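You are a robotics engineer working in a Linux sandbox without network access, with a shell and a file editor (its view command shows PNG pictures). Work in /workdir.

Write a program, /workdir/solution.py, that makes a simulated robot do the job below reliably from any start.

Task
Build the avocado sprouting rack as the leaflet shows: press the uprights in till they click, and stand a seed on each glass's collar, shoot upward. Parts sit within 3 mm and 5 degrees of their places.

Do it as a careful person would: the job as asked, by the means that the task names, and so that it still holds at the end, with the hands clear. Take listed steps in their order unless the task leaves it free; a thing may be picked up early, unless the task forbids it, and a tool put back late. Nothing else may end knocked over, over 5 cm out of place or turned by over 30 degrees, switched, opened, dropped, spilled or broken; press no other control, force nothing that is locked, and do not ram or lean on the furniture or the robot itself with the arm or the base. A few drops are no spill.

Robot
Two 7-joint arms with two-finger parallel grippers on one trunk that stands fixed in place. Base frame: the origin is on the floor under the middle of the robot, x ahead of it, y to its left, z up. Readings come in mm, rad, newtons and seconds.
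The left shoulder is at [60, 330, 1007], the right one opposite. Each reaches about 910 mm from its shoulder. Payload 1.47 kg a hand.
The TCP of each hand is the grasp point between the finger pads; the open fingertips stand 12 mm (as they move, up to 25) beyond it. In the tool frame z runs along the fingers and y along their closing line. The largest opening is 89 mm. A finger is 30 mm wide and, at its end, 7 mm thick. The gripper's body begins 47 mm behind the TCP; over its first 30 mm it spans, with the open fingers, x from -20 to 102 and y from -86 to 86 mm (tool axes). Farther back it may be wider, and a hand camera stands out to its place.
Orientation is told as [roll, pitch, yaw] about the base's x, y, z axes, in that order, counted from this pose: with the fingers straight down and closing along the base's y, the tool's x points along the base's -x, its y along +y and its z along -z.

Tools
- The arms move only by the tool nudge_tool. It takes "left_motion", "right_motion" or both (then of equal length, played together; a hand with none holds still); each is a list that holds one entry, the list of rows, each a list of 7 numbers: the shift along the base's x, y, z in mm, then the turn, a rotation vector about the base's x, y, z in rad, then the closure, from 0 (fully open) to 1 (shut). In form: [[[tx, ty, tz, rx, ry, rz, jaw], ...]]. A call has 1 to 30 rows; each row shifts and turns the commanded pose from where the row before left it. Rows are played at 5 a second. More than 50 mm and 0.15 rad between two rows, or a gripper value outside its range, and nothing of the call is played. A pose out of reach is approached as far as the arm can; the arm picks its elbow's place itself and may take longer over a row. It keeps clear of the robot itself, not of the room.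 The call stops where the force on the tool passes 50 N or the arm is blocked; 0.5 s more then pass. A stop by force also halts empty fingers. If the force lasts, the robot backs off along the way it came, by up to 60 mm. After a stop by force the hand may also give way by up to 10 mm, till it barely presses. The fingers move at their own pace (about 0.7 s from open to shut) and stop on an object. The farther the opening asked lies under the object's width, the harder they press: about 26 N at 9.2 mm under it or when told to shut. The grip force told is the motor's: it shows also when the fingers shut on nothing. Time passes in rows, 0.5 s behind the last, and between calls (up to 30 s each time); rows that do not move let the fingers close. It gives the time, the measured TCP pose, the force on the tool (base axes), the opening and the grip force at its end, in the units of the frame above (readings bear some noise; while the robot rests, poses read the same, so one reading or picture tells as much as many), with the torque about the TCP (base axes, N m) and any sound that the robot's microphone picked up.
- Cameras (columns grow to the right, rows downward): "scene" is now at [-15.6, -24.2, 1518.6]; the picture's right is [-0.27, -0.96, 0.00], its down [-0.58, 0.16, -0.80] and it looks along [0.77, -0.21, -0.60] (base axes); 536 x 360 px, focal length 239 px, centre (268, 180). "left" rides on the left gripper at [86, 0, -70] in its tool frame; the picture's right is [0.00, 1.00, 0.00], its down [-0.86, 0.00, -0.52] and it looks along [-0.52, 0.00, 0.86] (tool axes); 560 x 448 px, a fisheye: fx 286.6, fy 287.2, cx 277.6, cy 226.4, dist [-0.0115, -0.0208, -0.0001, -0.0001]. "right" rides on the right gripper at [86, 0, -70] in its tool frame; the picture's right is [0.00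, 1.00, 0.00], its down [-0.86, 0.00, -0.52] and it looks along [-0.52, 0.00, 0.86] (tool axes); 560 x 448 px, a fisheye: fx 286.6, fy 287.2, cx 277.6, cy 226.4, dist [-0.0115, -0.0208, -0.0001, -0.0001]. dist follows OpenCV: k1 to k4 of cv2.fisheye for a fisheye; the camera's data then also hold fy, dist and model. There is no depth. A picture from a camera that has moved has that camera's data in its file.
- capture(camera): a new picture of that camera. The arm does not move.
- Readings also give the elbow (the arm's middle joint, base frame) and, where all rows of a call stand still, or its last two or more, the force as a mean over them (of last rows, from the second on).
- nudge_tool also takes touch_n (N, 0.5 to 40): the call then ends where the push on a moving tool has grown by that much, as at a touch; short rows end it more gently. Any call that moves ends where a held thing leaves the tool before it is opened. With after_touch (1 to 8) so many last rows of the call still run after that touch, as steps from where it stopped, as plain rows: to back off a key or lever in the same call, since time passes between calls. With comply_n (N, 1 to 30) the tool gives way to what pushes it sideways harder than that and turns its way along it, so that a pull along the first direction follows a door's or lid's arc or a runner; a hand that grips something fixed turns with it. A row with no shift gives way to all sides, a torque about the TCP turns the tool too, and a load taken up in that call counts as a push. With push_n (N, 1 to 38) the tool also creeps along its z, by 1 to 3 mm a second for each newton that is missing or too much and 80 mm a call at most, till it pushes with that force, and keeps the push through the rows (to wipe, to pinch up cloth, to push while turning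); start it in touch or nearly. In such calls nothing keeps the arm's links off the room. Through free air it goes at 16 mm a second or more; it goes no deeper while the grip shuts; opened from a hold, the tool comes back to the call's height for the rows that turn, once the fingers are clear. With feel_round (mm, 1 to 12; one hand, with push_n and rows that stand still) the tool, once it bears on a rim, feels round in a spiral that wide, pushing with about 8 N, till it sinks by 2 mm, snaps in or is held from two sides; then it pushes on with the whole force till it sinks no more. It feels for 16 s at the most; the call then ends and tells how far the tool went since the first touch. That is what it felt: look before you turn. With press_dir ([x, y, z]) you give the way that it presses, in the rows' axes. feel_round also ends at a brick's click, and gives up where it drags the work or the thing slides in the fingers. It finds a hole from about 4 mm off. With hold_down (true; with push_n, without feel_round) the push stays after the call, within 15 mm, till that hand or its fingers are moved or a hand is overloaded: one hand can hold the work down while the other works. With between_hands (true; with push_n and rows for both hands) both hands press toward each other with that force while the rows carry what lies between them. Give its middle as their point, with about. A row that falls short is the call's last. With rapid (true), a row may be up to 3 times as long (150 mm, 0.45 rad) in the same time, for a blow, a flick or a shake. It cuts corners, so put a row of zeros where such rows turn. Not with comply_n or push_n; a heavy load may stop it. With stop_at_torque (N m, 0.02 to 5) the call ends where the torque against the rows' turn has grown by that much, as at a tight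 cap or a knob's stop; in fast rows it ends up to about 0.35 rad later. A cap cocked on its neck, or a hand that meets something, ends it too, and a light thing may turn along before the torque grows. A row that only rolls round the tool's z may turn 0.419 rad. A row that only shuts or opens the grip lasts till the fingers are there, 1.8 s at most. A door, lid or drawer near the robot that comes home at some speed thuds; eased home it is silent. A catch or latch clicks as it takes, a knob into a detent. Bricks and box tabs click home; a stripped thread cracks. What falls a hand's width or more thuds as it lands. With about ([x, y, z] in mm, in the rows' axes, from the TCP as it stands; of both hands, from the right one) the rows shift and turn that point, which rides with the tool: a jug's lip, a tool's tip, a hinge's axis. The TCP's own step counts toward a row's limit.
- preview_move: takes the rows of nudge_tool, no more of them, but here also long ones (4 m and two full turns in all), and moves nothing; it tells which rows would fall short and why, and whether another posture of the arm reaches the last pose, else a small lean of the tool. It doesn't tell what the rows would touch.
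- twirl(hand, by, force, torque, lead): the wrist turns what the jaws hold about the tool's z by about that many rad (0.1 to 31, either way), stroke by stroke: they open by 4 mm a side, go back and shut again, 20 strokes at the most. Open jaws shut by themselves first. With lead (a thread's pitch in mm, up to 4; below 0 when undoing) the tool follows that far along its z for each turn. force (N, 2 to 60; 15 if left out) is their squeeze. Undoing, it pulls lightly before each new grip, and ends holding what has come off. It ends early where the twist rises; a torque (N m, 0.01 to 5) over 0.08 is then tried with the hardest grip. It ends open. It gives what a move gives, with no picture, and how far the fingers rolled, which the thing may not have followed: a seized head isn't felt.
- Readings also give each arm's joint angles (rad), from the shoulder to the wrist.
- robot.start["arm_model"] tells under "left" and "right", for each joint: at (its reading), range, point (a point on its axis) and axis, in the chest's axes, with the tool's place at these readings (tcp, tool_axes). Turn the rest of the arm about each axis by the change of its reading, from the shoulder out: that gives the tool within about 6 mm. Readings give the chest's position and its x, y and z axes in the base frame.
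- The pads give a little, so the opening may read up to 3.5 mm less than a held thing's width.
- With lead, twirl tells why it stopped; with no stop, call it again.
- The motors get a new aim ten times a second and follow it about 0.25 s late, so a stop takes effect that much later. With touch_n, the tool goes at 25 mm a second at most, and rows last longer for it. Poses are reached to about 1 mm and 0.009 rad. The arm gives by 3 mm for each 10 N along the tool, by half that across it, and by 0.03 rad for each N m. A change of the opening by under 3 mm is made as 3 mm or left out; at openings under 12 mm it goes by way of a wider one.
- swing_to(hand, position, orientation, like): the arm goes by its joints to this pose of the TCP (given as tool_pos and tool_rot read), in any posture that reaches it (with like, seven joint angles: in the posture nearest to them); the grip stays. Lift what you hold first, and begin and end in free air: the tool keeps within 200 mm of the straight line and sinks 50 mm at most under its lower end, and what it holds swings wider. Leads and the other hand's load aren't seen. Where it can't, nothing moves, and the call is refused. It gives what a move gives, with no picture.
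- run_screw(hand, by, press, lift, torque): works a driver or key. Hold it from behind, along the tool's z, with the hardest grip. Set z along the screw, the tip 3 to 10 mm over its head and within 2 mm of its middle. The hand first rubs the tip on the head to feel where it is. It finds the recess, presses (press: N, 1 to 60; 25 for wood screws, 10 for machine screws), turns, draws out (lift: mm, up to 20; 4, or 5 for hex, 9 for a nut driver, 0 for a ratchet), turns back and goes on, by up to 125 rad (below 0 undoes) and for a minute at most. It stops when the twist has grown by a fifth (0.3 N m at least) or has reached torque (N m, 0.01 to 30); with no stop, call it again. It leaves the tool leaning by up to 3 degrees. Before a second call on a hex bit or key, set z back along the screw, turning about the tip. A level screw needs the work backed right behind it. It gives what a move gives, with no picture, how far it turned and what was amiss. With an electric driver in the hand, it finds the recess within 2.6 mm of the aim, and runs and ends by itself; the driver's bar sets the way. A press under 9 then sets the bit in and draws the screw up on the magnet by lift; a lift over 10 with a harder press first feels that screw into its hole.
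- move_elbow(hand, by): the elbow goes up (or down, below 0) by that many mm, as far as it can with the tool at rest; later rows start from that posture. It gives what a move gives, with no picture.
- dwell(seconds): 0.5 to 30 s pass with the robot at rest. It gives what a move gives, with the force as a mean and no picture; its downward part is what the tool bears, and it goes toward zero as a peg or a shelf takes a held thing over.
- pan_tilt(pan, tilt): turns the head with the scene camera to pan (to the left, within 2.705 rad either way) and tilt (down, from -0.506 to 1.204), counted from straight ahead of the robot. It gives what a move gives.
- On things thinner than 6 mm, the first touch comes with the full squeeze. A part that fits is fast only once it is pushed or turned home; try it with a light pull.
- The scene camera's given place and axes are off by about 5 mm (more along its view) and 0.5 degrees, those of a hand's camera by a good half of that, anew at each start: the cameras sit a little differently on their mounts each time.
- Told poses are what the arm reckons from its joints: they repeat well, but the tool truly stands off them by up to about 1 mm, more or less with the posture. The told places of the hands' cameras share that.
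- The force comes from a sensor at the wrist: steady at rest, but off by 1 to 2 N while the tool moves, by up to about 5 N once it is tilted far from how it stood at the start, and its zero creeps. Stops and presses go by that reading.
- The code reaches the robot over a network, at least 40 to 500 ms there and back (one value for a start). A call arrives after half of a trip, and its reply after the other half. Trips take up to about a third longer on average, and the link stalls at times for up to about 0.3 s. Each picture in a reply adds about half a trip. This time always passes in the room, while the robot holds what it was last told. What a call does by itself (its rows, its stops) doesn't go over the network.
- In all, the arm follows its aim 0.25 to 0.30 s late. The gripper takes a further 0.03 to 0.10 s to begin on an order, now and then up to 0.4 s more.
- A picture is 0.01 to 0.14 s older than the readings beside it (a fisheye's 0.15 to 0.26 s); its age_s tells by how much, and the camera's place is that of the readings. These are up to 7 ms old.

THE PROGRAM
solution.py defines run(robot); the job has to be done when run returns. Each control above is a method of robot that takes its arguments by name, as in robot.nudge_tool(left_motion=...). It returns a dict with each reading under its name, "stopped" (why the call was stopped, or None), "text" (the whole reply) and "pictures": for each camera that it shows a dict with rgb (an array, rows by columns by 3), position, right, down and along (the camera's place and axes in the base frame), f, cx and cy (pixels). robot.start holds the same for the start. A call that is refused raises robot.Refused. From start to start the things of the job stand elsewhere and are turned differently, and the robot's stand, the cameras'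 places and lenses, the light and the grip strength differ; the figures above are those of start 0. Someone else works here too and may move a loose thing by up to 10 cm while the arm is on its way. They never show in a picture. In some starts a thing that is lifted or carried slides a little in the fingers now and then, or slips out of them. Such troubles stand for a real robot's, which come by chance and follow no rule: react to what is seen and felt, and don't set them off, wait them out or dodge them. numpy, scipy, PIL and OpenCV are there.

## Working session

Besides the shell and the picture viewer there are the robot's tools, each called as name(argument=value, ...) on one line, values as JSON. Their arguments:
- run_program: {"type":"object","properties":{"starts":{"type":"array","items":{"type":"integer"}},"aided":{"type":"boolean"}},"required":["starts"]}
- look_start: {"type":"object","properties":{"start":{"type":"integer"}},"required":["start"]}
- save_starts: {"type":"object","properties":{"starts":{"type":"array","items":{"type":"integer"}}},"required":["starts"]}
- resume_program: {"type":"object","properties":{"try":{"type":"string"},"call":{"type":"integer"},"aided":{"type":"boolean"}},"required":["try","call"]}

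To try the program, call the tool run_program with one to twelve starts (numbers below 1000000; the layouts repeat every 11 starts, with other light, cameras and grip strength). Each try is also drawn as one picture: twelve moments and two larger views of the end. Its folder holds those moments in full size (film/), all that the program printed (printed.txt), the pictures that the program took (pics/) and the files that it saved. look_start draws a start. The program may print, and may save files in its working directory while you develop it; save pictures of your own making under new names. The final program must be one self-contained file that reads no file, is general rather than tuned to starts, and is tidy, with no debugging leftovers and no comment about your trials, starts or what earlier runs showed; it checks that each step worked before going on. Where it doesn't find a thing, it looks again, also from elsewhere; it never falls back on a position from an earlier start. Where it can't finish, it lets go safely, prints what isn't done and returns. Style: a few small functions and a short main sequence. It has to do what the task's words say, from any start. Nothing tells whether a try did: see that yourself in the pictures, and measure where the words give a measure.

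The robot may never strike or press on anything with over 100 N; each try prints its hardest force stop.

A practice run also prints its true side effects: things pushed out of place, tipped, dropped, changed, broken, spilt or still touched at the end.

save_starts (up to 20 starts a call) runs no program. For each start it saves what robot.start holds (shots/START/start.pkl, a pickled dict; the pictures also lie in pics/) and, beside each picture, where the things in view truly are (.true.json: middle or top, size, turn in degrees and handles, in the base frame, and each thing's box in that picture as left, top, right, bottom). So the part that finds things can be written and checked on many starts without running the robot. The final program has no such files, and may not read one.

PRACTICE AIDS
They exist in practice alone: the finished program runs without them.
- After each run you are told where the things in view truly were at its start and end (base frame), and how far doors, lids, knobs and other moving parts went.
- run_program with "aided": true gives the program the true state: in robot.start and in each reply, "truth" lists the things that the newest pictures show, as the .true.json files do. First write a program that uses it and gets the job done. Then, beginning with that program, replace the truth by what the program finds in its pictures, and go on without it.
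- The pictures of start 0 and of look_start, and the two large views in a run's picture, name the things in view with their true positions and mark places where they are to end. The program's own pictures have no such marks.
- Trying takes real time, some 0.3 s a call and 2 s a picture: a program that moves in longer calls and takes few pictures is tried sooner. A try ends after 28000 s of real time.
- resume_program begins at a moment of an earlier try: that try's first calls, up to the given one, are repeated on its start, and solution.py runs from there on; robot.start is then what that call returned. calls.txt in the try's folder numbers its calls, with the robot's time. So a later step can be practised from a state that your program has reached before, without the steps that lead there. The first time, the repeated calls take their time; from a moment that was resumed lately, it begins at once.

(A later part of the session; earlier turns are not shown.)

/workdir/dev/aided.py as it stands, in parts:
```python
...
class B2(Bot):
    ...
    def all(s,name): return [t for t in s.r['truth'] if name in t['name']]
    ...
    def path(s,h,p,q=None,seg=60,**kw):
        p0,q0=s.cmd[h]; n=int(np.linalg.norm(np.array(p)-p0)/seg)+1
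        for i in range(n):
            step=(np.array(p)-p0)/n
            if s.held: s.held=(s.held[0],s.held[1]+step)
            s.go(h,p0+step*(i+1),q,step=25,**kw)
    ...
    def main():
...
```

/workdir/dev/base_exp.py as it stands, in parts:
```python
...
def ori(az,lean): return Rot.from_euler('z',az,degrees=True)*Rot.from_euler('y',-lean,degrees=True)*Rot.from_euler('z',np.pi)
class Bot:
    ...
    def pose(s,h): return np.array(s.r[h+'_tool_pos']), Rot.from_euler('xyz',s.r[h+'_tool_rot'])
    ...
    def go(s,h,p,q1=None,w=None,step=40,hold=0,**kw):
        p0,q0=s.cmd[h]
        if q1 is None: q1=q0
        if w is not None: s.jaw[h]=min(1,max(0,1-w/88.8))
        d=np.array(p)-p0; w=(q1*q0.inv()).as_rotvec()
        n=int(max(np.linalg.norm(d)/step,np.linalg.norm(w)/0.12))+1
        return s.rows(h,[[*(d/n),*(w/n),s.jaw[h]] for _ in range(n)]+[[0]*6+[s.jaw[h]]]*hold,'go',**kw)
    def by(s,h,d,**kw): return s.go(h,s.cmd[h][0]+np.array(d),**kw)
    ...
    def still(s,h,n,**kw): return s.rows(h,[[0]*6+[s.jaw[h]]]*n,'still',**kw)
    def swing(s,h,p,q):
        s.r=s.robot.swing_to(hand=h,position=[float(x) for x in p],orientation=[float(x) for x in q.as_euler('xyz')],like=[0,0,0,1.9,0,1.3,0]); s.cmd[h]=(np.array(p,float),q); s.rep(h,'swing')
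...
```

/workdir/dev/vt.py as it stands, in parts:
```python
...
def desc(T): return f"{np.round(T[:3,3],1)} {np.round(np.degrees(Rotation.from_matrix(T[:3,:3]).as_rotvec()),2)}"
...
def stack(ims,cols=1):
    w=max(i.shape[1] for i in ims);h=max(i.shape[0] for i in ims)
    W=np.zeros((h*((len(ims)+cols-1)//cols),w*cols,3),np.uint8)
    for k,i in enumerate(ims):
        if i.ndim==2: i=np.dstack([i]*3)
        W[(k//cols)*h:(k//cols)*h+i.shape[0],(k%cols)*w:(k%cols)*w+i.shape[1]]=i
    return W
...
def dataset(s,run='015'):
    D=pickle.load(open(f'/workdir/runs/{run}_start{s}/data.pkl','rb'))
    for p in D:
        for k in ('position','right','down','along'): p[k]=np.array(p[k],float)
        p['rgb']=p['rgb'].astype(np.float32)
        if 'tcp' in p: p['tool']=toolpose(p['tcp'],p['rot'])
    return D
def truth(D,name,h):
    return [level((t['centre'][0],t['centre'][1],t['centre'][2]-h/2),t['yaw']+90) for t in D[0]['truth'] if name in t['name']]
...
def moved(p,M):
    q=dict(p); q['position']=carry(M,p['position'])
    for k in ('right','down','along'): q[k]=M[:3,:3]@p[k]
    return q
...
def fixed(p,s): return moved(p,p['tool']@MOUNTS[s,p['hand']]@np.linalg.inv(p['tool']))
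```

View /workdir/pics/a.png

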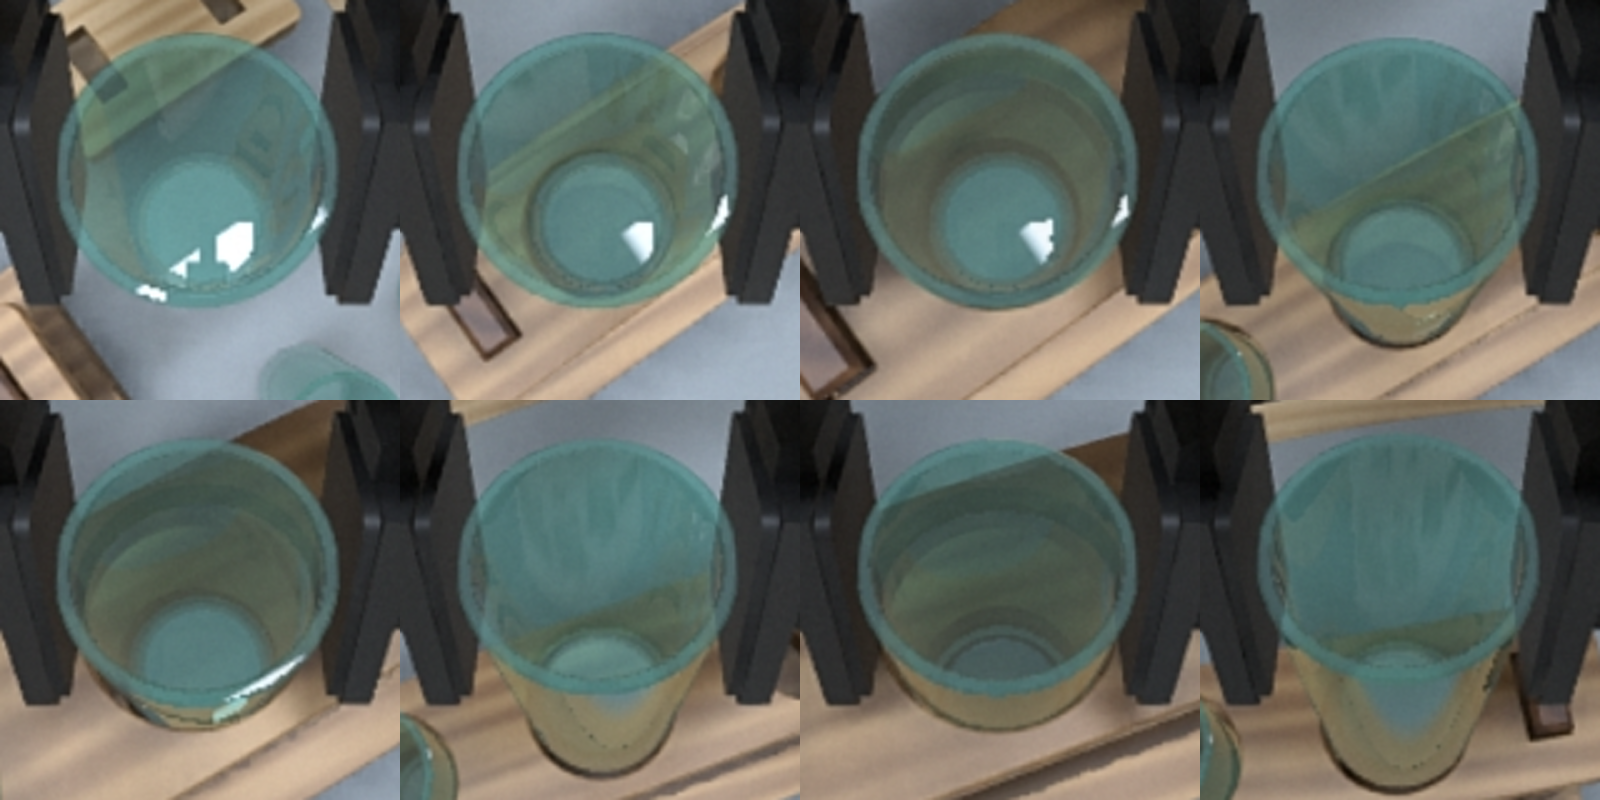

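```bash
cd /workdir; cat dev/base_exp.py > solution.py; cat >> solution.py <<'E'
class B2(Bot):
    def rep(s,h,tag):
        p0,q0=s.pose(h); p,q=s.cmd[h]
        s.f.write(f"{s.tag:10s} {np.round(p0-p,1)} {np.round(np.degrees((q0*q.inv()).as_rotvec()),1)}\n")
def run(robot):
    b=B2(robot); b.f=open('log.txt','w'); b.tag='init'; h='left'
    b.swing('left',[400,450,1030],ori(0,0))
    b.go(h,[700,120,950],ori(0,18))
    for rep in range(5):
        b.tag='up6'; b.by(h,[0,0,6]); b.tag='down6'; b.by(h,[0,0,-6],step=2.1)
    for rep in range(6):
        b.tag='down3'; b.by(h,[0,0,-3],step=1.6)
    for rep in range(6):
        b.tag='x0.3'; b.by(h,[0.3,0,0])
    for rep in range(6):
        b.tag='x.3 down2'; b.by(h,[0.3,0,-2])
    for rep in range(3):
        b.tag='still'; b.still(h,5)
    for rep in range(4):
        b.tag='down3 touch'; b.by(h,[0,0,-3],step=1.6,touch_n=4)
    for rep in range(4):
        b.tag='down3 comply'; c=b.cmd[h]; b.by(h,[0,0,-3],step=1.6,comply_n=1); b.cmd[h]=(c[0]+[0,0,-3],c[1])
    b.f.close()
E
```

```text
(no output)
```

run_program(starts=[11], aided=true)

```text
start 11: the program ran to its end; ended at 52 s after 41 calls; force stops 0; side effects: none; picture: runs/016_start11/film.png
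truly, at the start (base frame, mm): rack base middle [702.0, -64.0, 764.0], turned -90.0 degrees; sprouting glass middle [695.0, 176.0, 806.0], turned -90.0 degrees; sprouting glass middle [695.0, 256.0, 806.0], turned -90.0 degrees; sprouting glass middle [775.0, 176.0, 806.0], turned -90.0 degrees; sprouting glass middle [775.0, 256.0, 806.0], turned -90.0 degrees; rack rail middle [592.0, -65.0, 760.0], turned -90.0 degrees; seed collar middle [594.0, -300.0, 763.0], turned -90.0 degrees; sprouted seed middle [750.0, -299.0, 785.0], turned -90.0 degrees; seed collar middle [594.0, -385.0, 763.0], turned -90.0 degrees; sprouted seed middle [750.0, -369.0, 785.0], turned -40.0 degrees; seed collar middle [676.0, -300.0, 763.0], turned -90.0 degrees; sprouted seed middle [818.0, -299.0, 785.0], turned 10.0 degrees; seed collar middle [676.0, -385.0, 763.0], turned -90.0 degrees; sprouted seed middle [818.0, -369.0, 785.0], turned 60.0 degrees; rack upright middle [598.0, 247.0, 800.0], turned -90.0 degrees; rack upright middle [598.0, 183.0, 800.0], turned -90.0 degrees
truly, at the end (base frame, mm): rack base middle [702.0, -64.0, 764.0], turned -90.0 degrees; sprouting glass middle [695.0, 176.0, 806.0], turned -90.0 degrees; sprouting glass middle [695.0, 256.0, 806.0], turned -90.0 degrees; sprouting glass middle [775.0, 176.0, 806.0], turned -90.0 degrees; sprouting glass middle [775.0, 256.0, 806.0], turned -90.0 degrees; rack rail middle [592.0, -65.0, 760.0], turned -90.0 degrees; seed collar middle [594.0, -300.0, 763.0], turned -90.0 degrees; sprouted seed middle [750.0, -299.0, 785.0], turned -90.0 degrees; seed collar middle [594.0, -385.0, 763.0], turned -90.0 degrees; sprouted seed middle [750.0, -369.0, 785.0], turned -40.0 degrees; seed collar middle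 [676.0, -300.0, 763.0], turned -90.0 degrees; sprouted seed middle [818.0, -299.0, 785.0], turned 10.0 degrees; seed collar middle [676.0, -385.0, 763.0], turned -90.0 degrees; sprouted seed middle [818.0, -369.0, 785.0], turned 60.0 degrees; rack upright middle [598.0, 247.0, 800.0], turned -90.0 degrees; rack upright middle [598.0, 183.0, 800.0], turned -90.0 degrees
```

```bash
cd /workdir; cat runs/016_start11/log.txt
```

```text
init       [ 0.2 -0.1  0.2] [0.2 0.1 0.1]
init       [0.  1.5 0.8] [0.2 0.2 0. ]
up6        [-0.2  0.2 -0.4] [0.2 0.2 0. ]
down6      [-0.3  0.2 -0.7] [0.2 0.3 0. ]
up6        [ 0.1  0.1 -0. ] [0.1 0.2 0.1]
down6      [ 0.2  0.  -0.9] [0.2 0.3 0. ]
up6        [ 0.2  0.1 -0.6] [0.1 0.2 0. ]
down6      [ 0.1 -0.1 -0.3] [0.2 0.4 0. ]
up6        [-0.3  0.  -0.1] [0.1 0.2 0.1]
down6      [-0.2 -0.1 -0.2] [0.2 0.3 0. ]
up6        [ 0.2 -0.3 -0.2] [0.2 0.2 0. ]
down6      [ 0.  -0.2 -1.1] [0.2 0.3 0. ]
down3      [ 0.   0.7 -0.6] [0.2 0.2 0.1]
down3      [ 0.   0.1 -0.7] [0.2 0.2 0. ]
down3      [ 0.4  0.1 -0.7] [0.2 0.2 0. ]
down3      [ 0.3 -0.1 -0.7] [0.2 0.3 0. ]
down3      [ 0.3 -0.1 -0.5] [0.2 0.3 0. ]
down3      [ 0.3 -0.2 -0.4] [0.2 0.3 0. ]
x0.3       [-0.1 -0.2 -0.5] [0.2 0.2 0. ]
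x0.3       [-0.3 -0.2 -0.4] [0.2 0.2 0. ]
x0.3       [ 0.4 -0.3 -0.4] [0.2 0.2 0. ]
x0.3       [ 0.1 -0.3 -0.5] [0.2 0.2 0. ]
x0.3       [-0.2 -0.3 -0.5] [0.2 0.2 0. ]
x0.3       [-0.5 -0.3 -0.5] [0.2 0.2 0. ]
x.3 down2  [ 0.5  0.2 -0.3] [0.2 0.2 0.2]
x.3 down2  [ 0.  -0.1 -0.7] [0.2 0.3 0.1]
x.3 down2  [-0.3 -0.3 -0.7] [0.2 0.2 0.1]
x.3 down2  [ 0.4 -0.3 -0.9] [0.2 0.2 0.1]
x.3 down2  [-0.1 -0.3 -1.2] [0.2 0.3 0. ]
x.3 down2  [-0.2  0.6 -1. ] [0.2 0.3 0. ]
still      [-0.1  0.5 -0.8] [0.2 0.2 0. ]
still      [-0.1  0.5 -0.8] [0.2 0.2 0. ]
still      [-0.1  0.5 -0.8] [0.2 0.2 0. ]
down3 touch [-0.3  0.6 -1.3] [0.2 0.3 0. ]
down3 touch [-0.2  0.6 -0.8] [0.2 0.2 0.1]
down3 touch [-0.1  0.3 -0.6] [0.2 0.2 0.1]
down3 touch [ 0.2 -0.1 -0.7] [0.2 0.2 0.1]
down3 comply [ 0.   0.1 -0.3] [0.2 0.2 0.1]
down3 comply [ 0.   0.1 -0.6] [0.2 0.2 0.1]
down3 comply [ 0.   0.2 -0.9] [0.2 0.2 0.1]
down3 comply [ 0.2  0.  -0.9] [0.2 0.3 0.1]
```

```bash
cd /workdir; df -h . | tail -1; cat > dev/main.py <<'E'
"""Builds the avocado sprouting rack: two uprights, the rail, then four glasses, collars and seeds.

Every part is found and measured by fitting its outline to the pictures. Poses are 4 x 4 matrices
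in mm; a part's frame has its origin at its foot, z up and y along the line that the fingers close on.
"""
from collections import namedtuple
from dataclasses import dataclass

import cv2
import numpy as np
from scipy.spatial.distance import cdist
from scipy.spatial.transform import Rotation


class Trouble(Exception):
    """A step did not go as planned."""


# ---------------------------------------------------------------- geometry

def frame(position=(0, 0, 0), turn=(0, 0, 0)):
    pose = np.eye(4)
    pose[:3, :3] = Rotation.from_rotvec(turn, degrees=True).as_matrix()
    pose[:3, 3] = position
    return pose


def level(position=(0, 0, 0), yaw=0.0):
    return frame(position, (0, 0, yaw))


def up(height):
    return frame((0, 0, height))


def hand(lean):
    """A hand that points down, leaning forward by `lean` degrees, with its camera in front."""
    return frame(turn=(0, -lean, 0)) @ frame(turn=(180, 0, 0))


def carry(pose, points):
    return np.asarray(points, float) @ pose[:3, :3].T + pose[:3, 3]


def yaw_of(pose):
    return np.degrees(np.arctan2(pose[1, 0], pose[0, 0]))


def levelled(pose):
    return level(pose[:3, 3], yaw_of(pose))


def apart(a, b):
    """Horizontal distance of two poses."""
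    return np.linalg.norm(a[:2, 3] - b[:2, 3])


def unit(v):
    return v / np.linalg.norm(v, axis=-1, keepdims=True)


def grid(xs, ys, zs):
    return np.array([(x, y, z) for x in xs for y in ys for z in zs], float)


def ring(radius, z, x=0.0):
    angle = np.linspace(0, 2 * np.pi, 40, endpoint=False)
    return np.c_[x + radius * np.cos(angle), radius * np.sin(angle), np.full(40, z)]


inv = np.linalg.inv


# ---------------------------------------------------------------- the parts

# A convex shape, and the mix of red, green and blue that rises from its inside to its outside.
Outline = namedtuple('Outline', 'points rise solid', defaults=[False])
RED, GREY = np.array([1.0, 0, 0]), np.ones(3) / 3
HOLES, SLOTS = (-105, -35, 35, 105), (-150, 150)


@dataclass(eq=False)
class Part:
    name: str
    outlines: list
    bulk: np.ndarray        # points on its upper side, for keeping clear of it
    seats: tuple = ()       # where it belongs, in the frame of the rack's base
    entry: float = 0        # how far it sinks from meeting the rack to its seat
    width: float = 0        # between the finger pads
    hold: float = 0         # height at which the pads hold it
    low: float = 0          # height of the lowest corner of the fingers
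    lean: int = 10          # least lean of the hand
    round: bool = True
    rest: float = 0         # height of its foot over the table as it is laid out

    @property
    def top(self):
        return self.bulk[:, 2].max()


def board(width, top, hole, slot_x, slot_y):
    """Outlines and bulk of a board with four round holes and two slots."""
    outlines = [Outline(grid((-172, 172), (-width / 2, width / 2), [top]), -RED)]
    outlines += [Outline(ring(hole / 2, top, x), RED) for x in HOLES]
    outlines += [Outline(grid((x - slot_x / 2, x + slot_x / 2), (-slot_y / 2, slot_y / 2), [top]), RED) for x in SLOTS]
    return outlines, grid(np.linspace(-172, 172, 44), np.linspace(-width / 2, width / 2, 9), [top])


def seats(places, height, yaw=0):
    return tuple(level((x, 0, height), yaw) for x in places)


BASE = Part('base', *board(96, 20, 44, 12.5, 36.5), round=False)
RAIL = Part('rail', *board(58, 12, 45, 13.5, 28), seats([0], 70),
            entry=19, width=58, hold=6, low=1, lean=0, round=False)
UPRIGHT = Part('upright',
               [Outline(grid((-x, x), (-6, 6), zs), RED, True) for x, zs in ((18, (0, 12)), (28, (12, 62)), (13, (62, 81)))],
               np.r_[grid((-28, -20, 20, 28), (-6, 6), [62]), grid((-13, -4, 4, 13), (-6, 6), [81])],
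               seats(SLOTS, 8, 90), entry=12, width=12, hold=52, low=24, round=False, rest=6)
GLASS = Part('glass', [Outline(np.r_[ring(21, 0), ring(21, 104)], np.array([1.0, -1, 0]))], ring(21, 104),
             seats(HOLES, 7), entry=75, width=42, hold=94, low=79, lean=20)
COLLAR = Part('collar', [Outline(ring(24.5, 19), -GREY), Outline(ring(6, 6), GREY)], ring(24.5, 19),
              seats(HOLES, 103), entry=8, width=49, hold=16.5, low=2)
EGG = np.vstack([ring(r, z) for r, z in ((8, 1), (14, 7), (17, 13), (18, 19), (17, 26), (14, 34), (9, 41))])
SEED = Part('seed', [Outline(EGG, np.array([-0.5, 0, 1]))], np.r_[ring(18, 25), ring(10, 42), ring(6, 62)][::2],
            seats(HOLES, 109), entry=13, width=36, hold=19, low=5)
STEPS = (UPRIGHT, RAIL, GLASS, COLLAR, SEED)


# ---------------------------------------------------------------- seeing

def project(pic, points):
    rays = np.asarray(points, float) - pic['position']
    x, y, z = rays @ pic['right'], rays @ pic['down'], rays @ pic['along']
    spread = 1 / z
    if 'dist' in pic:
        radius = np.hypot(x, y) + 1e-9
        angle = np.arctan2(radius, z)
        spread = angle * np.polyval([*pic['dist'][::-1], 1], angle ** 2) / radius
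    return np.stack([pic['cx'] + pic['f'] * x * spread, pic['cy'] + pic.get('fy', pic['f']) * y * spread], -1)


def colours(pic, points):
    pixels = project(pic, points).astype(np.float32)
    return cv2.remap(pic['rgb'], pixels[..., 0], pixels[..., 1], cv2.INTER_LINEAR)


def shifted(pic, motion):
    """The same picture with its camera moved."""
    axes = {name: motion[:3, :3] @ pic[name] for name in ('right', 'down', 'along')}
    return {**pic, **axes, 'position': carry(motion, pic['position'])}


def silhouette(points, eye):
    """Corners of a convex shape as seen from `eye`, and the outward direction of each side."""
    rays = points - eye
    axis = unit(unit(rays).mean(0))
    across = unit(np.cross(axis, (0.6, 0.8, 0.01)))
    flat = rays @ np.c_[across, np.cross(axis, across)] / (rays @ axis)[:, None]
    corners = points[cv2.convexHull(flat.astype(np.float32), returnPoints=False)[:, 0]]
    outward = unit(np.cross(corners - eye, np.roll(corners, -1, 0) - eye))
    return corners, outward * -np.sign(outward @ axis)[:, None]


def hidden(points, bodies, eye, margin):
    result = np.zeros(len(points), bool)
    for body in bodies:
        result |= ((points - eye) @ silhouette(body, eye)[1].T < margin).all(1)
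    return result


def edge_points(outlines, pose, eye):
    """Points along the outlines, with their outward directions and colour mixes."""
    rows = []
    for outline in outlines:
        corners, outward = silhouette(carry(pose, outline.points), eye)
        sides = np.roll(corners, -1, 0) - corners
        lengths = np.linalg.norm(sides, axis=1)
        ends = np.cumsum(lengths)
        run = np.arange(1, ends[-1], 2.0)
        side = np.searchsorted(ends, run)
        points = corners[side] + sides[side] * (1 - (ends[side] - run) / lengths[side])[:, None]
        others = [carry(pose, o.points) for o in outlines if o.solid and o is not outline]
        rows.append(np.c_[points, outward[side], np.tile(outline.rise, (len(run), 1))][~hidden(points, others, eye, 0.3)])
    return np.hsplit(np.vstack(rows), 3)


def in_view(pic, points):
    u, v = project(pic, points).T
    inside = (np.hypot(u - pic['cx'], v - pic['cy']) < 275) & (v > 8) & (v < 0.87 * len(pic['rgb']))
    return inside & ~hidden(points, pic['blockers'], pic['position'], 1.5)


def contrast(inner, outer, rise):
    return ((outer - inner) * rise).sum(-1) / (inner.mean(-1) + outer.mean(-1) + 40)


def edge_offsets(pic, points, outward, rise, reach):
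    """For each point: how many pixels outward the best edge lies, its contrast, and a pixel's size in mm."""
    pixel = np.linalg.norm(points - pic['position'], axis=1, keepdims=True) / pic['f']
    steps = np.arange(-reach - 1.5, reach + 1.6, 0.5)
    sideways = np.cross(outward, unit(points - pic['position'])) * pixel
    lines = points[:, None] + (outward * pixel)[:, None] * steps[:, None]
    rgb = sum(colours(pic, lines + k * sideways[:, None]) for k in (-1.5, 0, 1.5)) / 3
    strength, steps = contrast(rgb[:, :-4], rgb[:, 4:], rise[:, None]), steps[2:-2]
    best = 1 + (strength * (1 - 0.5 * (steps / (reach + 1)) ** 2))[:, 1:-1].argmax(1)
    before, peak, after = (strength[np.arange(len(points)), best + k] for k in (-1, 0, 1))
    between = np.clip(0.25 * (after - before) / np.maximum(2 * peak - before - after, 1e-6), -0.5, 0.5)
    return steps[best] + between, peak, pixel


def fit(pics, outlines, guess, slack, reaches=(10, 7, 5, 3, 2, 2)):
    """Draws `guess` onto the edges in the pictures; `slack` is its doubt along and about its own axes.

    Returns the pose and the share of the outline that lies on an edge.
    """
    stiffness = np.asarray(slack, float) ** -2
    axes, change = guess[:3, :3], np.zeros(6)
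    for reach in reaches:
        pose, rows = guess @ frame(change[:3], change[3:]), []
        for pic in pics:
            points, outward, rise = edge_points(outlines, pose, pic['position'])
            shown = in_view(pic, points)
            if shown.sum() >= 12:
                points, outward = points[shown], outward[shown]
                offsets, peaks, pixel = edge_offsets(pic, points, outward, rise[shown], reach)
                lever = np.radians(np.cross(points - pose[:3, 3], outward))
                rows.append(np.c_[outward @ axes / pixel, lever @ axes / pixel, offsets, peaks])
        if not rows:
            return guess, 0.0
        rows = np.vstack(rows)
        effect, offsets, peaks, step = rows[:, :6], rows[:, 6], rows[:, 7], np.zeros(6)
        for scale in (reach, reach / 2, reach / 4):
            misses = offsets - effect @ step
            weighted = effect.T * np.clip(peaks / 0.06, 0, 1) ** 2 / (1 + (misses / scale) ** 2) ** 2
            step = np.linalg.solve(weighted @ effect + np.diag(stiffness), weighted @ offsets - stiffness * change)
        change += step
    return guess @ frame(change[:3], change[3:]), np.mean((np.abs(misses) < 1) & (peaks > 0.02))


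def candidates(pic, part, centre, span, yaws):
    """Upright poses of the part within `span` of the point `centre`, the most likely first."""
    step = 6 if part.bulk[:, 0].max() > 100 else 4
    shifts = grid(*[np.arange(-30, 30, step) + step / 2] * 2, [0])[:, None]
    cells = np.arange(-span + 30, span, 60)
    scored = []
    for cell in centre + grid(cells, cells, [0]):
        for yaw in yaws:
            points, outward, rise = edge_points(part.outlines, level(cell, yaw), pic['position'])
            some = np.linspace(0, len(points) - 1, 70).astype(int)
            inner, outer = (colours(pic, shifts + (points + k * step * outward)[some]) for k in (-0.7, 0.7))
            scores = np.clip(contrast(inner, outer, rise[some]), -0.04, 0.08).mean(1)
            scored.append((scores.max(), level(cell + shifts[scores.argmax(), 0], yaw)))
    return [pose for score, pose in sorted(scored, key=lambda s: -s[0]) if score > 0.025]


def search(pic, part, centre, span, yaws=(0,), height_doubt=1.5):
    """All poses near `centre` at which the part's outline is clearly seen, the clearest first."""
    found = []
    for guess in candidates(pic, part, centre, span, yaws)[:12]:
        pose, share = fit([pic], part.outlines, guess, (8, 8, height_doubt, 0.2, 0.2, 0.01 if part.round else 5))
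        shown = in_view(pic, edge_points(part.outlines, pose, pic['position'])[0]).mean()
        found.append((share * min(1, shown / 0.6), levelled(pose)))
    distinct = []
    for share, pose in sorted(found, key=lambda f: -f[0]):
        if share > 0.6 and all(apart(pose, other) > 25 for other in distinct):
            distinct.append(pose)
    return distinct
E
cat > /tmp/t5.py <<'E'
import sys,time; sys.path.insert(0,'/workdir/dev')
from vt import dataset,truth,fixed,desc
import main as M
import numpy as np
from main import *
def tip(w): return -31+np.sqrt(54.7**2-(w/2-9)**2)
def blockers(p):
    w=p['width']; t=tip(w)
    return [carry(p['tool'],np.r_[grid((-15,15),(s*w/2,s*(w/2+12)),(t,t-45)),grid((-15,15),[s*(55+0.38*w)],[-35-0.27*w])]) for s in (1,-1)]
for s in range(11,21):
    D=dataset(s); sc=D[0]; sc['blockers']=[]
    B=truth(D,'base',20)[0]
    t=time.time(); f=search(sc,BASE,np.array([690,-30,754.]),180,np.arange(72,109,3),5); 
    print(s,'scene',[desc(inv(B@level(yaw=90))@x) for x in f],round(time.time()-t,1))
    for p in D[1:]:
        if p['tag']!='survey': continue
        p=fixed(p,s); p['blockers']=blockers(p); o=''
        for part,name,h,yaws in((UPRIGHT,'upright',81,np.arange(-16,17,8)),(RAIL,'rail',12,np.arange(72,109,3)),(GLASS,'glass',104,(0,)),(COLLAR,'collar',19,(0,)),(SEED,'sprouted',62,(0,))):
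            t=time.time(); c=np.array([*p['position'][:2],754+part.rest]) if part is not RAIL else np.array([B[0,3]-80,B[1,3],754])
            f=search(p,part,c,210 if part is not RAIL else 150,yaws); T=truth(D,name,h)
            o+=f" {part.name} {[round(float(min(apart(x,y) for y in T)),1) for x in f]} {time.time()-t:.1f}s"
        print('   ',p['hand'][0],o)
E
python3 /tmp/t5.py
```

```text
/dev/vda        252G  1.8G   80G   3% /
11 scene ['[-2.3 -2.5 -1.3] [0.   0.   0.54]', '[ -2.5 108.   -5.3] [0.   0.   0.97]', '[ 66.9 112.   -0.7] [0.   0.   0.39]', '[-71.7   1.7   3.6] [0.   0.   0.48]'] 1.5
    l  upright [0.8, 1.4] 1.1s rail [0.3, 71.4] 1.2s glass [2.2, 1.2, 1.6, 1.4] 0.2s collar [] 0.2s seed [] 0.2s
    r  upright [] 1.0s rail [1.4, 71.9, 110.0] 1.2s glass [] 0.2s collar [0.4, 0.6, 1.0, 1.0] 0.2s seed [0.3, 0.8, 0.9, 1.0] 0.2s
12 scene ['[-2.3 -3.4  5.5] [0.  0.  0.8]', '[ -2.5 104.   -0.2] [0.   0.   0.74]', '[-73.3  -8.9   0.6] [0.   0.   0.74]'] 1.3
    l  upright [0.9, 0.6] 1.0s rail [0.4, 70.9, 110.5, 65.0] 1.1s glass [0.4, 0.2, 0.5, 1.1] 0.2s collar [] 0.2s seed [] 0.2s
    r  upright [] 0.9s rail [1.2, 71.7, 110.2, 67.5] 1.1s glass [] 0.2s collar [0.3, 0.8, 0.7, 0.1] 0.2s seed [0.3, 0.4, 0.6, 0.9] 0.2s
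13 scene ['[-1.9 -6.5 -0.5] [ 0.    0.   -0.08]', '[ -1.1 101.1  -5.6] [0. 0. 0.]', '[-71.7  -4.8   1.1] [ 0.    0.   -0.05]'] 1.2
    l  upright [0.5, 0.2] 1.0s rail [0.7, 70.9, 110.0] 1.0s glass [0.2, 1.0, 0.9, 0.6] 0.2s collar [] 0.2s seed [] 0.2s
    r  upright [511.1] 0.8s rail [0.8, 70.8] 1.0s glass [] 0.2s collar [0.9, 1.2, 0.3, 0.6] 0.2s seed [0.3, 0.9, 0.9, 0.5] 0.2s
14 scene ['[-1.4  7.9  3.2] [0.   0.   0.77]', '[ -2.2 113.1  -5.6] [0.   0.   0.96]', '[-71.3   5.2   1.3] [0.   0.   0.78]'] 1.2
    l  upright [0.7, 0.7] 0.9s rail [0.1, 70.6, 110.8] 1.0s glass [0.3, 0.7, 0.5, 0.7] 0.2s collar [] 0.2s seed [] 0.2s
    r  upright [] 0.8s rail [1.1, 71.3, 110.7] 1.0s glass [] 0.2s collar [1.1, 0.4, 1.4, 0.8] 0.2s seed [0.7, 0.9, 0.7, 0.3] 0.2s
15 scene ['[ 8.   5.5 -0.6] [0.   0.   0.25]', '[  7.  111.6  -7.7] [0.   0.   0.13]'] 1.2
    l  upright [0.7, 0.5] 0.9s rail [0.7, 71.2] 1.0s glass [0.4, 1.2, 1.4, 0.4] 0.2s collar [] 0.2s seed [] 0.2s
    r  upright [514.5] 0.8s rail [1.2, 71.6] 1.0s glass [] 0.2s collar [0.9, 0.1, 0.9, 0.8] 0.2s seed [0.1, 0.5, 0.6, 1.0] 0.2s
16 scene ['[ 0.1  5.6 -2.9] [ 0.    0.   -0.33]', '[  0.9 111.2 -10.2] [ 0.   0.  -0.3]'] 1.2
    l  upright [0.4, 0.1] 0.9s rail [0.4, 71.4, 110.9] 1.0s glass [0.9, 0.6, 0.8, 0.5] 0.2s collar [] 0.2s seed [] 0.2s
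    r  upright [] 0.8s rail [1.7, 72.2, 110.3] 1.0s glass [] 0.2s collar [0.9, 0.5, 0.5, 1.4] 0.2s seed [1.0, 0.6, 1.6, 1.1] 0.2s
17 scene ['[4.1 8.7 1.6] [ 0.    0.   -0.32]', '[  4.5 119.   -2.1] [ 0.    0.   -0.16]'] 1.1
    l  upright [0.4, 1.0] 0.9s rail [0.8, 71.8, 110.4, 64.8] 1.0s glass [0.9, 0.5, 0.8, 0.7] 0.2s collar [] 0.2s seed [] 0.2s
    r  upright [] 0.9s rail [1.3, 72.2, 110.2] 1.0s glass [] 0.2s collar [0.6, 0.3, 1.0, 0.3] 0.2s seed [0.2, 0.3, 0.5, 0.5] 0.2s
18 scene ['[-3.2  3.3 10.7] [ 0.    0.   -0.59]', '[ -1.3 111.1   5.1] [ 0.    0.   -0.58]', '[66.1 -6.5  0.6] [ 0.    0.   -0.26]'] 1.1
    l  upright [1.1, 0.8] 1.0s rail [0.2, 70.8, 110.6] 1.1s glass [1.1, 1.0, 0.8, 0.4] 0.2s collar [] 0.2s seed [] 0.2s
    r  upright [] 0.9s rail [1.1, 71.4, 109.7] 1.1s glass [] 0.2s collar [0.3, 0.2, 0.7, 0.7] 0.2s seed [0.3, 0.5, 0.3, 0.1] 0.2s
19 scene ['[13.3  8.3 -7.1] [0.   0.   0.19]', '[ 12.5 114.  -14.4] [0.   0.   0.09]', '[-56.7  15.6   0.8] [0.   0.   0.18]'] 1.3
    l  upright [1.0, 0.7] 1.0s rail [1.7, 72.5, 64.0] 1.1s glass [0.7, 0.9, 1.0] 0.2s collar [] 0.2s seed [] 0.2s
    r  upright [] 1.0s rail [0.5, 71.1, 110.6] 1.1s glass [] 0.2s collar [0.6, 0.5, 1.1, 0.5] 0.2s seed [0.4, 0.7, 0.5, 0.2] 0.2s
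20 scene ['[10.8 -5.4  0.4] [0.   0.   0.39]', '[ 10.1 101.4  -6.5] [0.   0.   0.49]'] 1.3
    l  upright [0.7] 1.0s rail [0.7, 71.2, 110.3, 64.8] 1.2s glass [0.4, 1.0, 0.6, 0.6] 0.3s collar [] 0.3s seed [] 0.2s
    r  upright [] 1.0s rail [0.3, 71.1, 110.7, 69.9] 1.1s glass [] 0.2s collar [0.2, 0.4, 0.2, 0.9] 0.2s seed [0.4, 0.5, 0.4, 0.3] 0.2s
```

```bash
cd /workdir; cat > /tmp/t6.py <<'E'
import sys,time; sys.path.insert(0,'/workdir/dev')
from vt import dataset,truth,fixed,desc
import numpy as np
from main import *
def tip(w): return -31+np.sqrt(54.7**2-(w/2-9)**2)
def blockers(p):
    w=p['width']; t=tip(w)
    return [carry(p['tool'],np.r_[grid((-15,15),(s*w/2,s*(w/2+12)),(t,t-45)),grid((-15,15),[s*(55+0.38*w)],[-35-0.27*w])]) for s in (1,-1)]
R={}
for s in range(11,21):
    D=dataset(s); B=truth(D,'base',20)[0]
    for p in D[1:]:
        if p['tag'] not in('survey','parts'): continue
        p=fixed(p,s); p['blockers']=blockers(p); o=''
        for part,name,h,yaws in((UPRIGHT,'upright',81,np.arange(-16,17,8)),(GLASS,'glass',104,(0,)),(COLLAR,'collar',19,(0,)),(SEED,'sprouted',62,(0,))):
            c=np.array([*p['position'][:2],754+part.rest]); T=truth(D,name,h); best={}
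            for k,g in enumerate(candidates(p,part,c,210,yaws)[:40]):
                pose,share=fit([p],part.outlines,g,(8,8,1.5,.2,.2,.01 if part.round else 5))
                pts,out,rise=edge_points(part.outlines,pose,p['position']); v=in_view(p,pts)
                if v.sum()<12: continue
                pk=np.median(edge_offsets(p,pts[v],out[v],rise[v],1)[1])
                d=[apart(pose,y) for y in T]; sh=share*min(1,v.mean()/0.6)
                key=int(np.argmin(d)) if min(d)<4 else 'false' if min(d)>25 else 'near'
                if key not in best or sh>best[key][0]: best[key]=(sh,k,pk)
            for key,v in best.items(): R.setdefault((part.name,p['tag'],key if isinstance(key,str) else 'true'),[]).append((*v,s))
for k in sorted(R):
    a=np.array(R[k]); a=a[np.argsort(a[:,0])]
    print(k,len(a),'maxrank',a[:,1].max(),'contrast',np.round([a[:,2].min(),a[:,2].max()],2), (a[:4] if k[2]=='true' else a[-3:]).round(2).tolist())
E
python3 /tmp/t6.py
```

```text
('collar', 'parts', 'false') 20 maxrank 13.0 contrast [0.01 0.29] [[0.5, 6.0, 0.28, 17.0], [0.59, 5.0, 0.07, 16.0], [0.65, 2.0, 0.07, 12.0]]
('collar', 'parts', 'true') 40 maxrank 3.0 contrast [0.2 0.3] [[0.88, 0.0, 0.22, 14.0], [0.9, 3.0, 0.22, 14.0], [0.91, 2.0, 0.27, 14.0], [0.91, 3.0, 0.21, 13.0]]
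('collar', 'survey', 'false') 20 maxrank 12.0 contrast [0.03 0.16] [[0.52, 1.0, 0.16, 20.0], [0.57, 4.0, 0.11, 15.0], [0.61, 12.0, 0.05, 20.0]]
('collar', 'survey', 'near') 1 maxrank 23.0 contrast [0.01 0.01] [[0.18, 23.0, 0.01, 15.0]]
('collar', 'survey', 'true') 40 maxrank 4.0 contrast [0.18 0.29] [[0.85, 2.0, 0.26, 14.0], [0.88, 0.0, 0.18, 13.0], [0.89, 0.0, 0.22, 14.0], [0.9, 0.0, 0.23, 15.0]]
('glass', 'parts', 'false') 12 maxrank 8.0 contrast [0.   0.05] [[0.25, 6.0, 0.01, 20.0], [0.26, 0.0, 0.05, 13.0], [0.27, 4.0, 0.01, 15.0]]
('glass', 'parts', 'near') 5 maxrank 8.0 contrast [0.01 0.01] [[0.31, 5.0, 0.01, 11.0], [0.35, 4.0, 0.01, 19.0], [0.37, 6.0, 0.01, 20.0]]
('glass', 'parts', 'true') 40 maxrank 6.0 contrast [0.03 0.06] [[0.85, 2.0, 0.03, 11.0], [0.88, 2.0, 0.03, 15.0], [0.9, 0.0, 0.05, 15.0], [0.91, 0.0, 0.05, 17.0]]
('glass', 'survey', 'false') 20 maxrank 11.0 contrast [0.   0.06] [[0.33, 0.0, 0.03, 17.0], [0.4, 2.0, 0.06, 14.0], [0.41, 2.0, 0.04, 16.0]]
('glass', 'survey', 'near') 3 maxrank 8.0 contrast [0.   0.01] [[0.16, 8.0, 0.0, 11.0], [0.22, 7.0, 0.0, 17.0], [0.22, 8.0, 0.01, 19.0]]
('glass', 'survey', 'true') 40 maxrank 8.0 contrast [0.03 0.06] [[0.56, 2.0, 0.04, 19.0], [0.62, 1.0, 0.05, 11.0], [0.67, 3.0, 0.05, 13.0], [0.72, 0.0, 0.04, 15.0]]
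('seed', 'parts', 'false') 20 maxrank 26.0 contrast [0.03 0.18] [[0.52, 1.0, 0.06, 17.0], [0.52, 0.0, 0.06, 20.0], [0.53, 1.0, 0.06, 18.0]]
('seed', 'parts', 'near') 1 maxrank 25.0 contrast [0.01 0.01] [[0.11, 25.0, 0.01, 15.0]]
('seed', 'parts', 'true') 40 maxrank 3.0 contrast [0.16 0.21] [[0.97, 3.0, 0.16, 14.0], [0.97, 2.0, 0.17, 14.0], [0.97, 3.0, 0.17, 20.0], [0.98, 0.0, 0.16, 14.0]]
('seed', 'survey', 'false') 20 maxrank 21.0 contrast [0.04 0.08] [[0.58, 0.0, 0.06, 15.0], [0.6, 0.0, 0.05, 11.0], [0.6, 0.0, 0.05, 14.0]]
('seed', 'survey', 'true') 40 maxrank 4.0 contrast [0.16 0.21] [[0.9, 1.0, 0.16, 13.0], [1.0, 0.0, 0.2, 11.0], [1.0, 2.0, 0.2, 11.0], [1.0, 1.0, 0.2, 11.0]]
('upright', 'parts', 'false') 20 maxrank 36.0 contrast [0.02 0.09] [[0.54, 33.0, 0.05, 18.0], [0.57, 8.0, 0.04, 20.0], [0.58, 11.0, 0.03, 17.0]]
('upright', 'parts', 'near') 8 maxrank 14.0 contrast [0.03 0.05] [[0.51, 9.0, 0.04, 20.0], [0.53, 6.0, 0.04, 19.0], [0.64, 6.0, 0.04, 13.0]]
('upright', 'parts', 'true') 20 maxrank 32.0 contrast [0.16 0.26] [[0.83, 2.0, 0.16, 19.0], [0.84, 1.0, 0.2, 13.0], [0.84, 2.0, 0.2, 15.0], [0.85, 3.0, 0.2, 17.0]]
('upright', 'survey', 'false') 20 maxrank 39.0 contrast [0.03 0.12] [[0.63, 22.0, 0.03, 12.0], [0.64, 10.0, 0.12, 13.0], [0.66, 14.0, 0.06, 20.0]]
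('upright', 'survey', 'near') 10 maxrank 36.0 contrast [0.03 0.15] [[0.56, 26.0, 0.03, 20.0], [0.57, 10.0, 0.04, 16.0], [0.65, 4.0, 0.05, 18.0]]
('upright', 'survey', 'true') 20 maxrank 24.0 contrast [0.08 0.21] [[0.8, 5.0, 0.1, 14.0], [0.8, 6.0, 0.15, 15.0], [0.81, 24.0, 0.08, 20.0], [0.81, 10.0, 0.12, 12.0]]
```

```bash
cd /workdir; python3 - <<'E'
import re
s=open('dev/main.py').read()
s=s.replace("np.array([1.0, -1, 0]))], ring(21, 104)","np.array([2.5, -2.5, 0]))], ring(21, 104)")
s=s.replace("""        effect, offsets, peaks, step = rows[:, :6], rows[:, 6], rows[:, 7], np.zeros(6)
""","""        effect, offsets, clear, step = rows[:, :6], rows[:, 6], np.clip(rows[:, 7] / 0.07, 0, 1), np.zeros(6)
""")
s=s.replace("effect.T * np.clip(peaks / 0.06, 0, 1) ** 2 /","effect.T * clear ** 2 /")
s=s.replace("np.mean((np.abs(misses) < 1) & (peaks > 0.02))","np.mean(clear * (np.abs(misses) < 1))")
a=s.index("def candidates"); b=s.index("def search")
s=s[:a]+'''def best_in_cell(pic, part, pose):
    """Score and pose of the best match among the shifts of `pose` by up to 30 mm."""
    step = 6 if part.radius > 100 else 4
    shifts = grid(*[np.arange(step / 2 - 30, 30, step)] * 2, [0])
    points, outward, rise = edge_points(part.outlines, pose, pic['position'])
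    some = np.linspace(0, len(points) - 1, 70).astype(int)
    inner, outer = (colours(pic, shifts[:, None] + (points + k * step * outward)[some]) for k in (-0.7, 0.7))
    scores = np.clip(contrast(inner, outer, rise[some]), -0.05, 0.15).mean(1)
    return scores.max(), frame(shifts[scores.argmax()]) @ pose


def candidates(pic, part, centre, span, yaws):
    """Standing poses of the part within `span` of the point `centre`, the most likely first."""
    cells = np.arange(30 - span, span, 60)
    scored = [best_in_cell(pic, part, level(cell, yaw)) for cell in centre + grid(cells, cells, [0]) for yaw in yaws]
    return distinct([s for s in scored if s[0] > 0.03], 12)


def distinct(scored, spacing):
    """The poses of (score, pose) pairs, best first, without those that lie close to a better one."""
    kept = []
    for _, pose in sorted(scored, key=lambda s: -s[0]):
        if all(apart(pose, other) > spacing for other in kept):
            kept.append(pose)
    return kept


'''+s[b:]
a=s.index("    distinct = []")
s=s[:a]+"    return distinct([f for f in found if f[0] > 0.6], part.radius)\n"
s=s.replace("""        return self.bulk[:, 2].max()
""","""        return self.bulk[:, 2].max()

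    @property
    def radius(self):
        return np.hypot(*self.bulk[:, :2].T).max()
""")
open('dev/main.py','w').write(s)
E
python3 /tmp/t6.py
```

```text
('collar', 'parts', 'false') 20 maxrank 9.0 contrast [0.03 0.28] [[0.48, 5.0, 0.28, 17.0], [0.55, 3.0, 0.07, 16.0], [0.59, 1.0, 0.07, 12.0]]
('collar', 'parts', 'near') 3 maxrank 36.0 contrast [0.01 0.01] [[0.12, 28.0, 0.01, 12.0], [0.15, 26.0, 0.01, 14.0], [0.18, 36.0, 0.01, 16.0]]
('collar', 'parts', 'true') 40 maxrank 3.0 contrast [0.2 0.3] [[0.88, 0.0, 0.22, 14.0], [0.9, 3.0, 0.22, 14.0], [0.91, 2.0, 0.27, 14.0], [0.91, 3.0, 0.21, 13.0]]
('collar', 'survey', 'false') 20 maxrank 21.0 contrast [0.05 0.21] [[0.48, 0.0, 0.16, 20.0], [0.48, 4.0, 0.11, 15.0], [0.48, 3.0, 0.13, 16.0]]
('collar', 'survey', 'near') 1 maxrank 20.0 contrast [0.01 0.01] [[0.16, 20.0, 0.01, 18.0]]
('collar', 'survey', 'true') 40 maxrank 3.0 contrast [0.18 0.29] [[0.85, 1.0, 0.26, 14.0], [0.88, 1.0, 0.18, 13.0], [0.89, 0.0, 0.22, 14.0], [0.9, 0.0, 0.23, 15.0]]
('glass', 'parts', 'false') 20 maxrank 21.0 contrast [0.   0.06] [[0.31, 20.0, 0.02, 13.0], [0.31, 3.0, 0.02, 14.0], [0.33, 5.0, 0.03, 15.0]]
('glass', 'parts', 'near') 6 maxrank 9.0 contrast [0.02 0.04] [[0.38, 9.0, 0.03, 11.0], [0.39, 7.0, 0.03, 13.0], [0.43, 5.0, 0.04, 15.0]]
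('glass', 'parts', 'true') 40 maxrank 18.0 contrast [0.08 0.14] [[0.86, 1.0, 0.08, 11.0], [0.86, 0.0, 0.11, 15.0], [0.88, 2.0, 0.08, 15.0], [0.88, 0.0, 0.12, 17.0]]
('glass', 'survey', 'false') 20 maxrank 18.0 contrast [0.03 0.11] [[0.47, 15.0, 0.05, 19.0], [0.48, 12.0, 0.05, 13.0], [0.51, 16.0, 0.05, 15.0]]
('glass', 'survey', 'near') 4 maxrank 10.0 contrast [0.01 0.06] [[0.19, 4.0, 0.01, 11.0], [0.28, 4.0, 0.02, 19.0], [0.46, 10.0, 0.06, 15.0]]
('glass', 'survey', 'true') 40 maxrank 6.0 contrast [0.07 0.15] [[0.68, 3.0, 0.14, 13.0], [0.7, 2.0, 0.12, 11.0], [0.74, 3.0, 0.11, 19.0], [0.77, 0.0, 0.11, 15.0]]
('seed', 'parts', 'false') 20 maxrank 19.0 contrast [0.04 0.18] [[0.48, 0.0, 0.06, 20.0], [0.5, 13.0, 0.17, 17.0], [0.51, 16.0, 0.15, 13.0]]
('seed', 'parts', 'near') 1 maxrank 28.0 contrast [0.01 0.01] [[0.14, 28.0, 0.01, 15.0]]
('seed', 'parts', 'true') 40 maxrank 22.0 contrast [0.16 0.21] [[0.97, 3.0, 0.16, 14.0], [0.97, 2.0, 0.17, 14.0], [0.97, 3.0, 0.17, 20.0], [0.98, 0.0, 0.16, 14.0]]
('seed', 'survey', 'false') 20 maxrank 16.0 contrast [0.04 0.1 ] [[0.5, 11.0, 0.07, 15.0], [0.51, 14.0, 0.06, 17.0], [0.55, 5.0, 0.08, 20.0]]
('seed', 'survey', 'true') 40 maxrank 3.0 contrast [0.16 0.21] [[0.9, 1.0, 0.16, 13.0], [1.0, 0.0, 0.2, 11.0], [1.0, 2.0, 0.2, 11.0], [1.0, 1.0, 0.2, 11.0]]
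('upright', 'parts', 'false') 20 maxrank 39.0 contrast [0.01 0.12] [[0.49, 17.0, 0.1, 20.0], [0.49, 26.0, 0.08, 15.0], [0.53, 9.0, 0.1, 18.0]]
('upright', 'parts', 'near') 7 maxrank 23.0 contrast [0.02 0.04] [[0.4, 13.0, 0.03, 18.0], [0.47, 10.0, 0.04, 19.0], [0.53, 10.0, 0.04, 13.0]]
('upright', 'parts', 'true') 20 maxrank 1.0 contrast [0.16 0.26] [[0.8, 1.0, 0.17, 20.0], [0.81, 1.0, 0.16, 14.0], [0.82, 1.0, 0.16, 19.0], [0.82, 1.0, 0.2, 13.0]]
('upright', 'survey', 'false') 20 maxrank 36.0 contrast [0.03 0.12] [[0.56, 8.0, 0.1, 15.0], [0.58, 7.0, 0.12, 16.0], [0.79, 21.0, 0.1, 20.0]]
('upright', 'survey', 'near') 10 maxrank 39.0 contrast [0.03 0.11] [[0.49, 8.0, 0.07, 16.0], [0.49, 2.0, 0.09, 12.0], [0.59, 12.0, 0.11, 18.0]]
('upright', 'survey', 'true') 20 maxrank 7.0 contrast [0.08 0.21] [[0.72, 7.0, 0.08, 20.0], [0.74, 1.0, 0.1, 14.0], [0.78, 1.0, 0.15, 15.0], [0.79, 3.0, 0.12, 12.0]]
```

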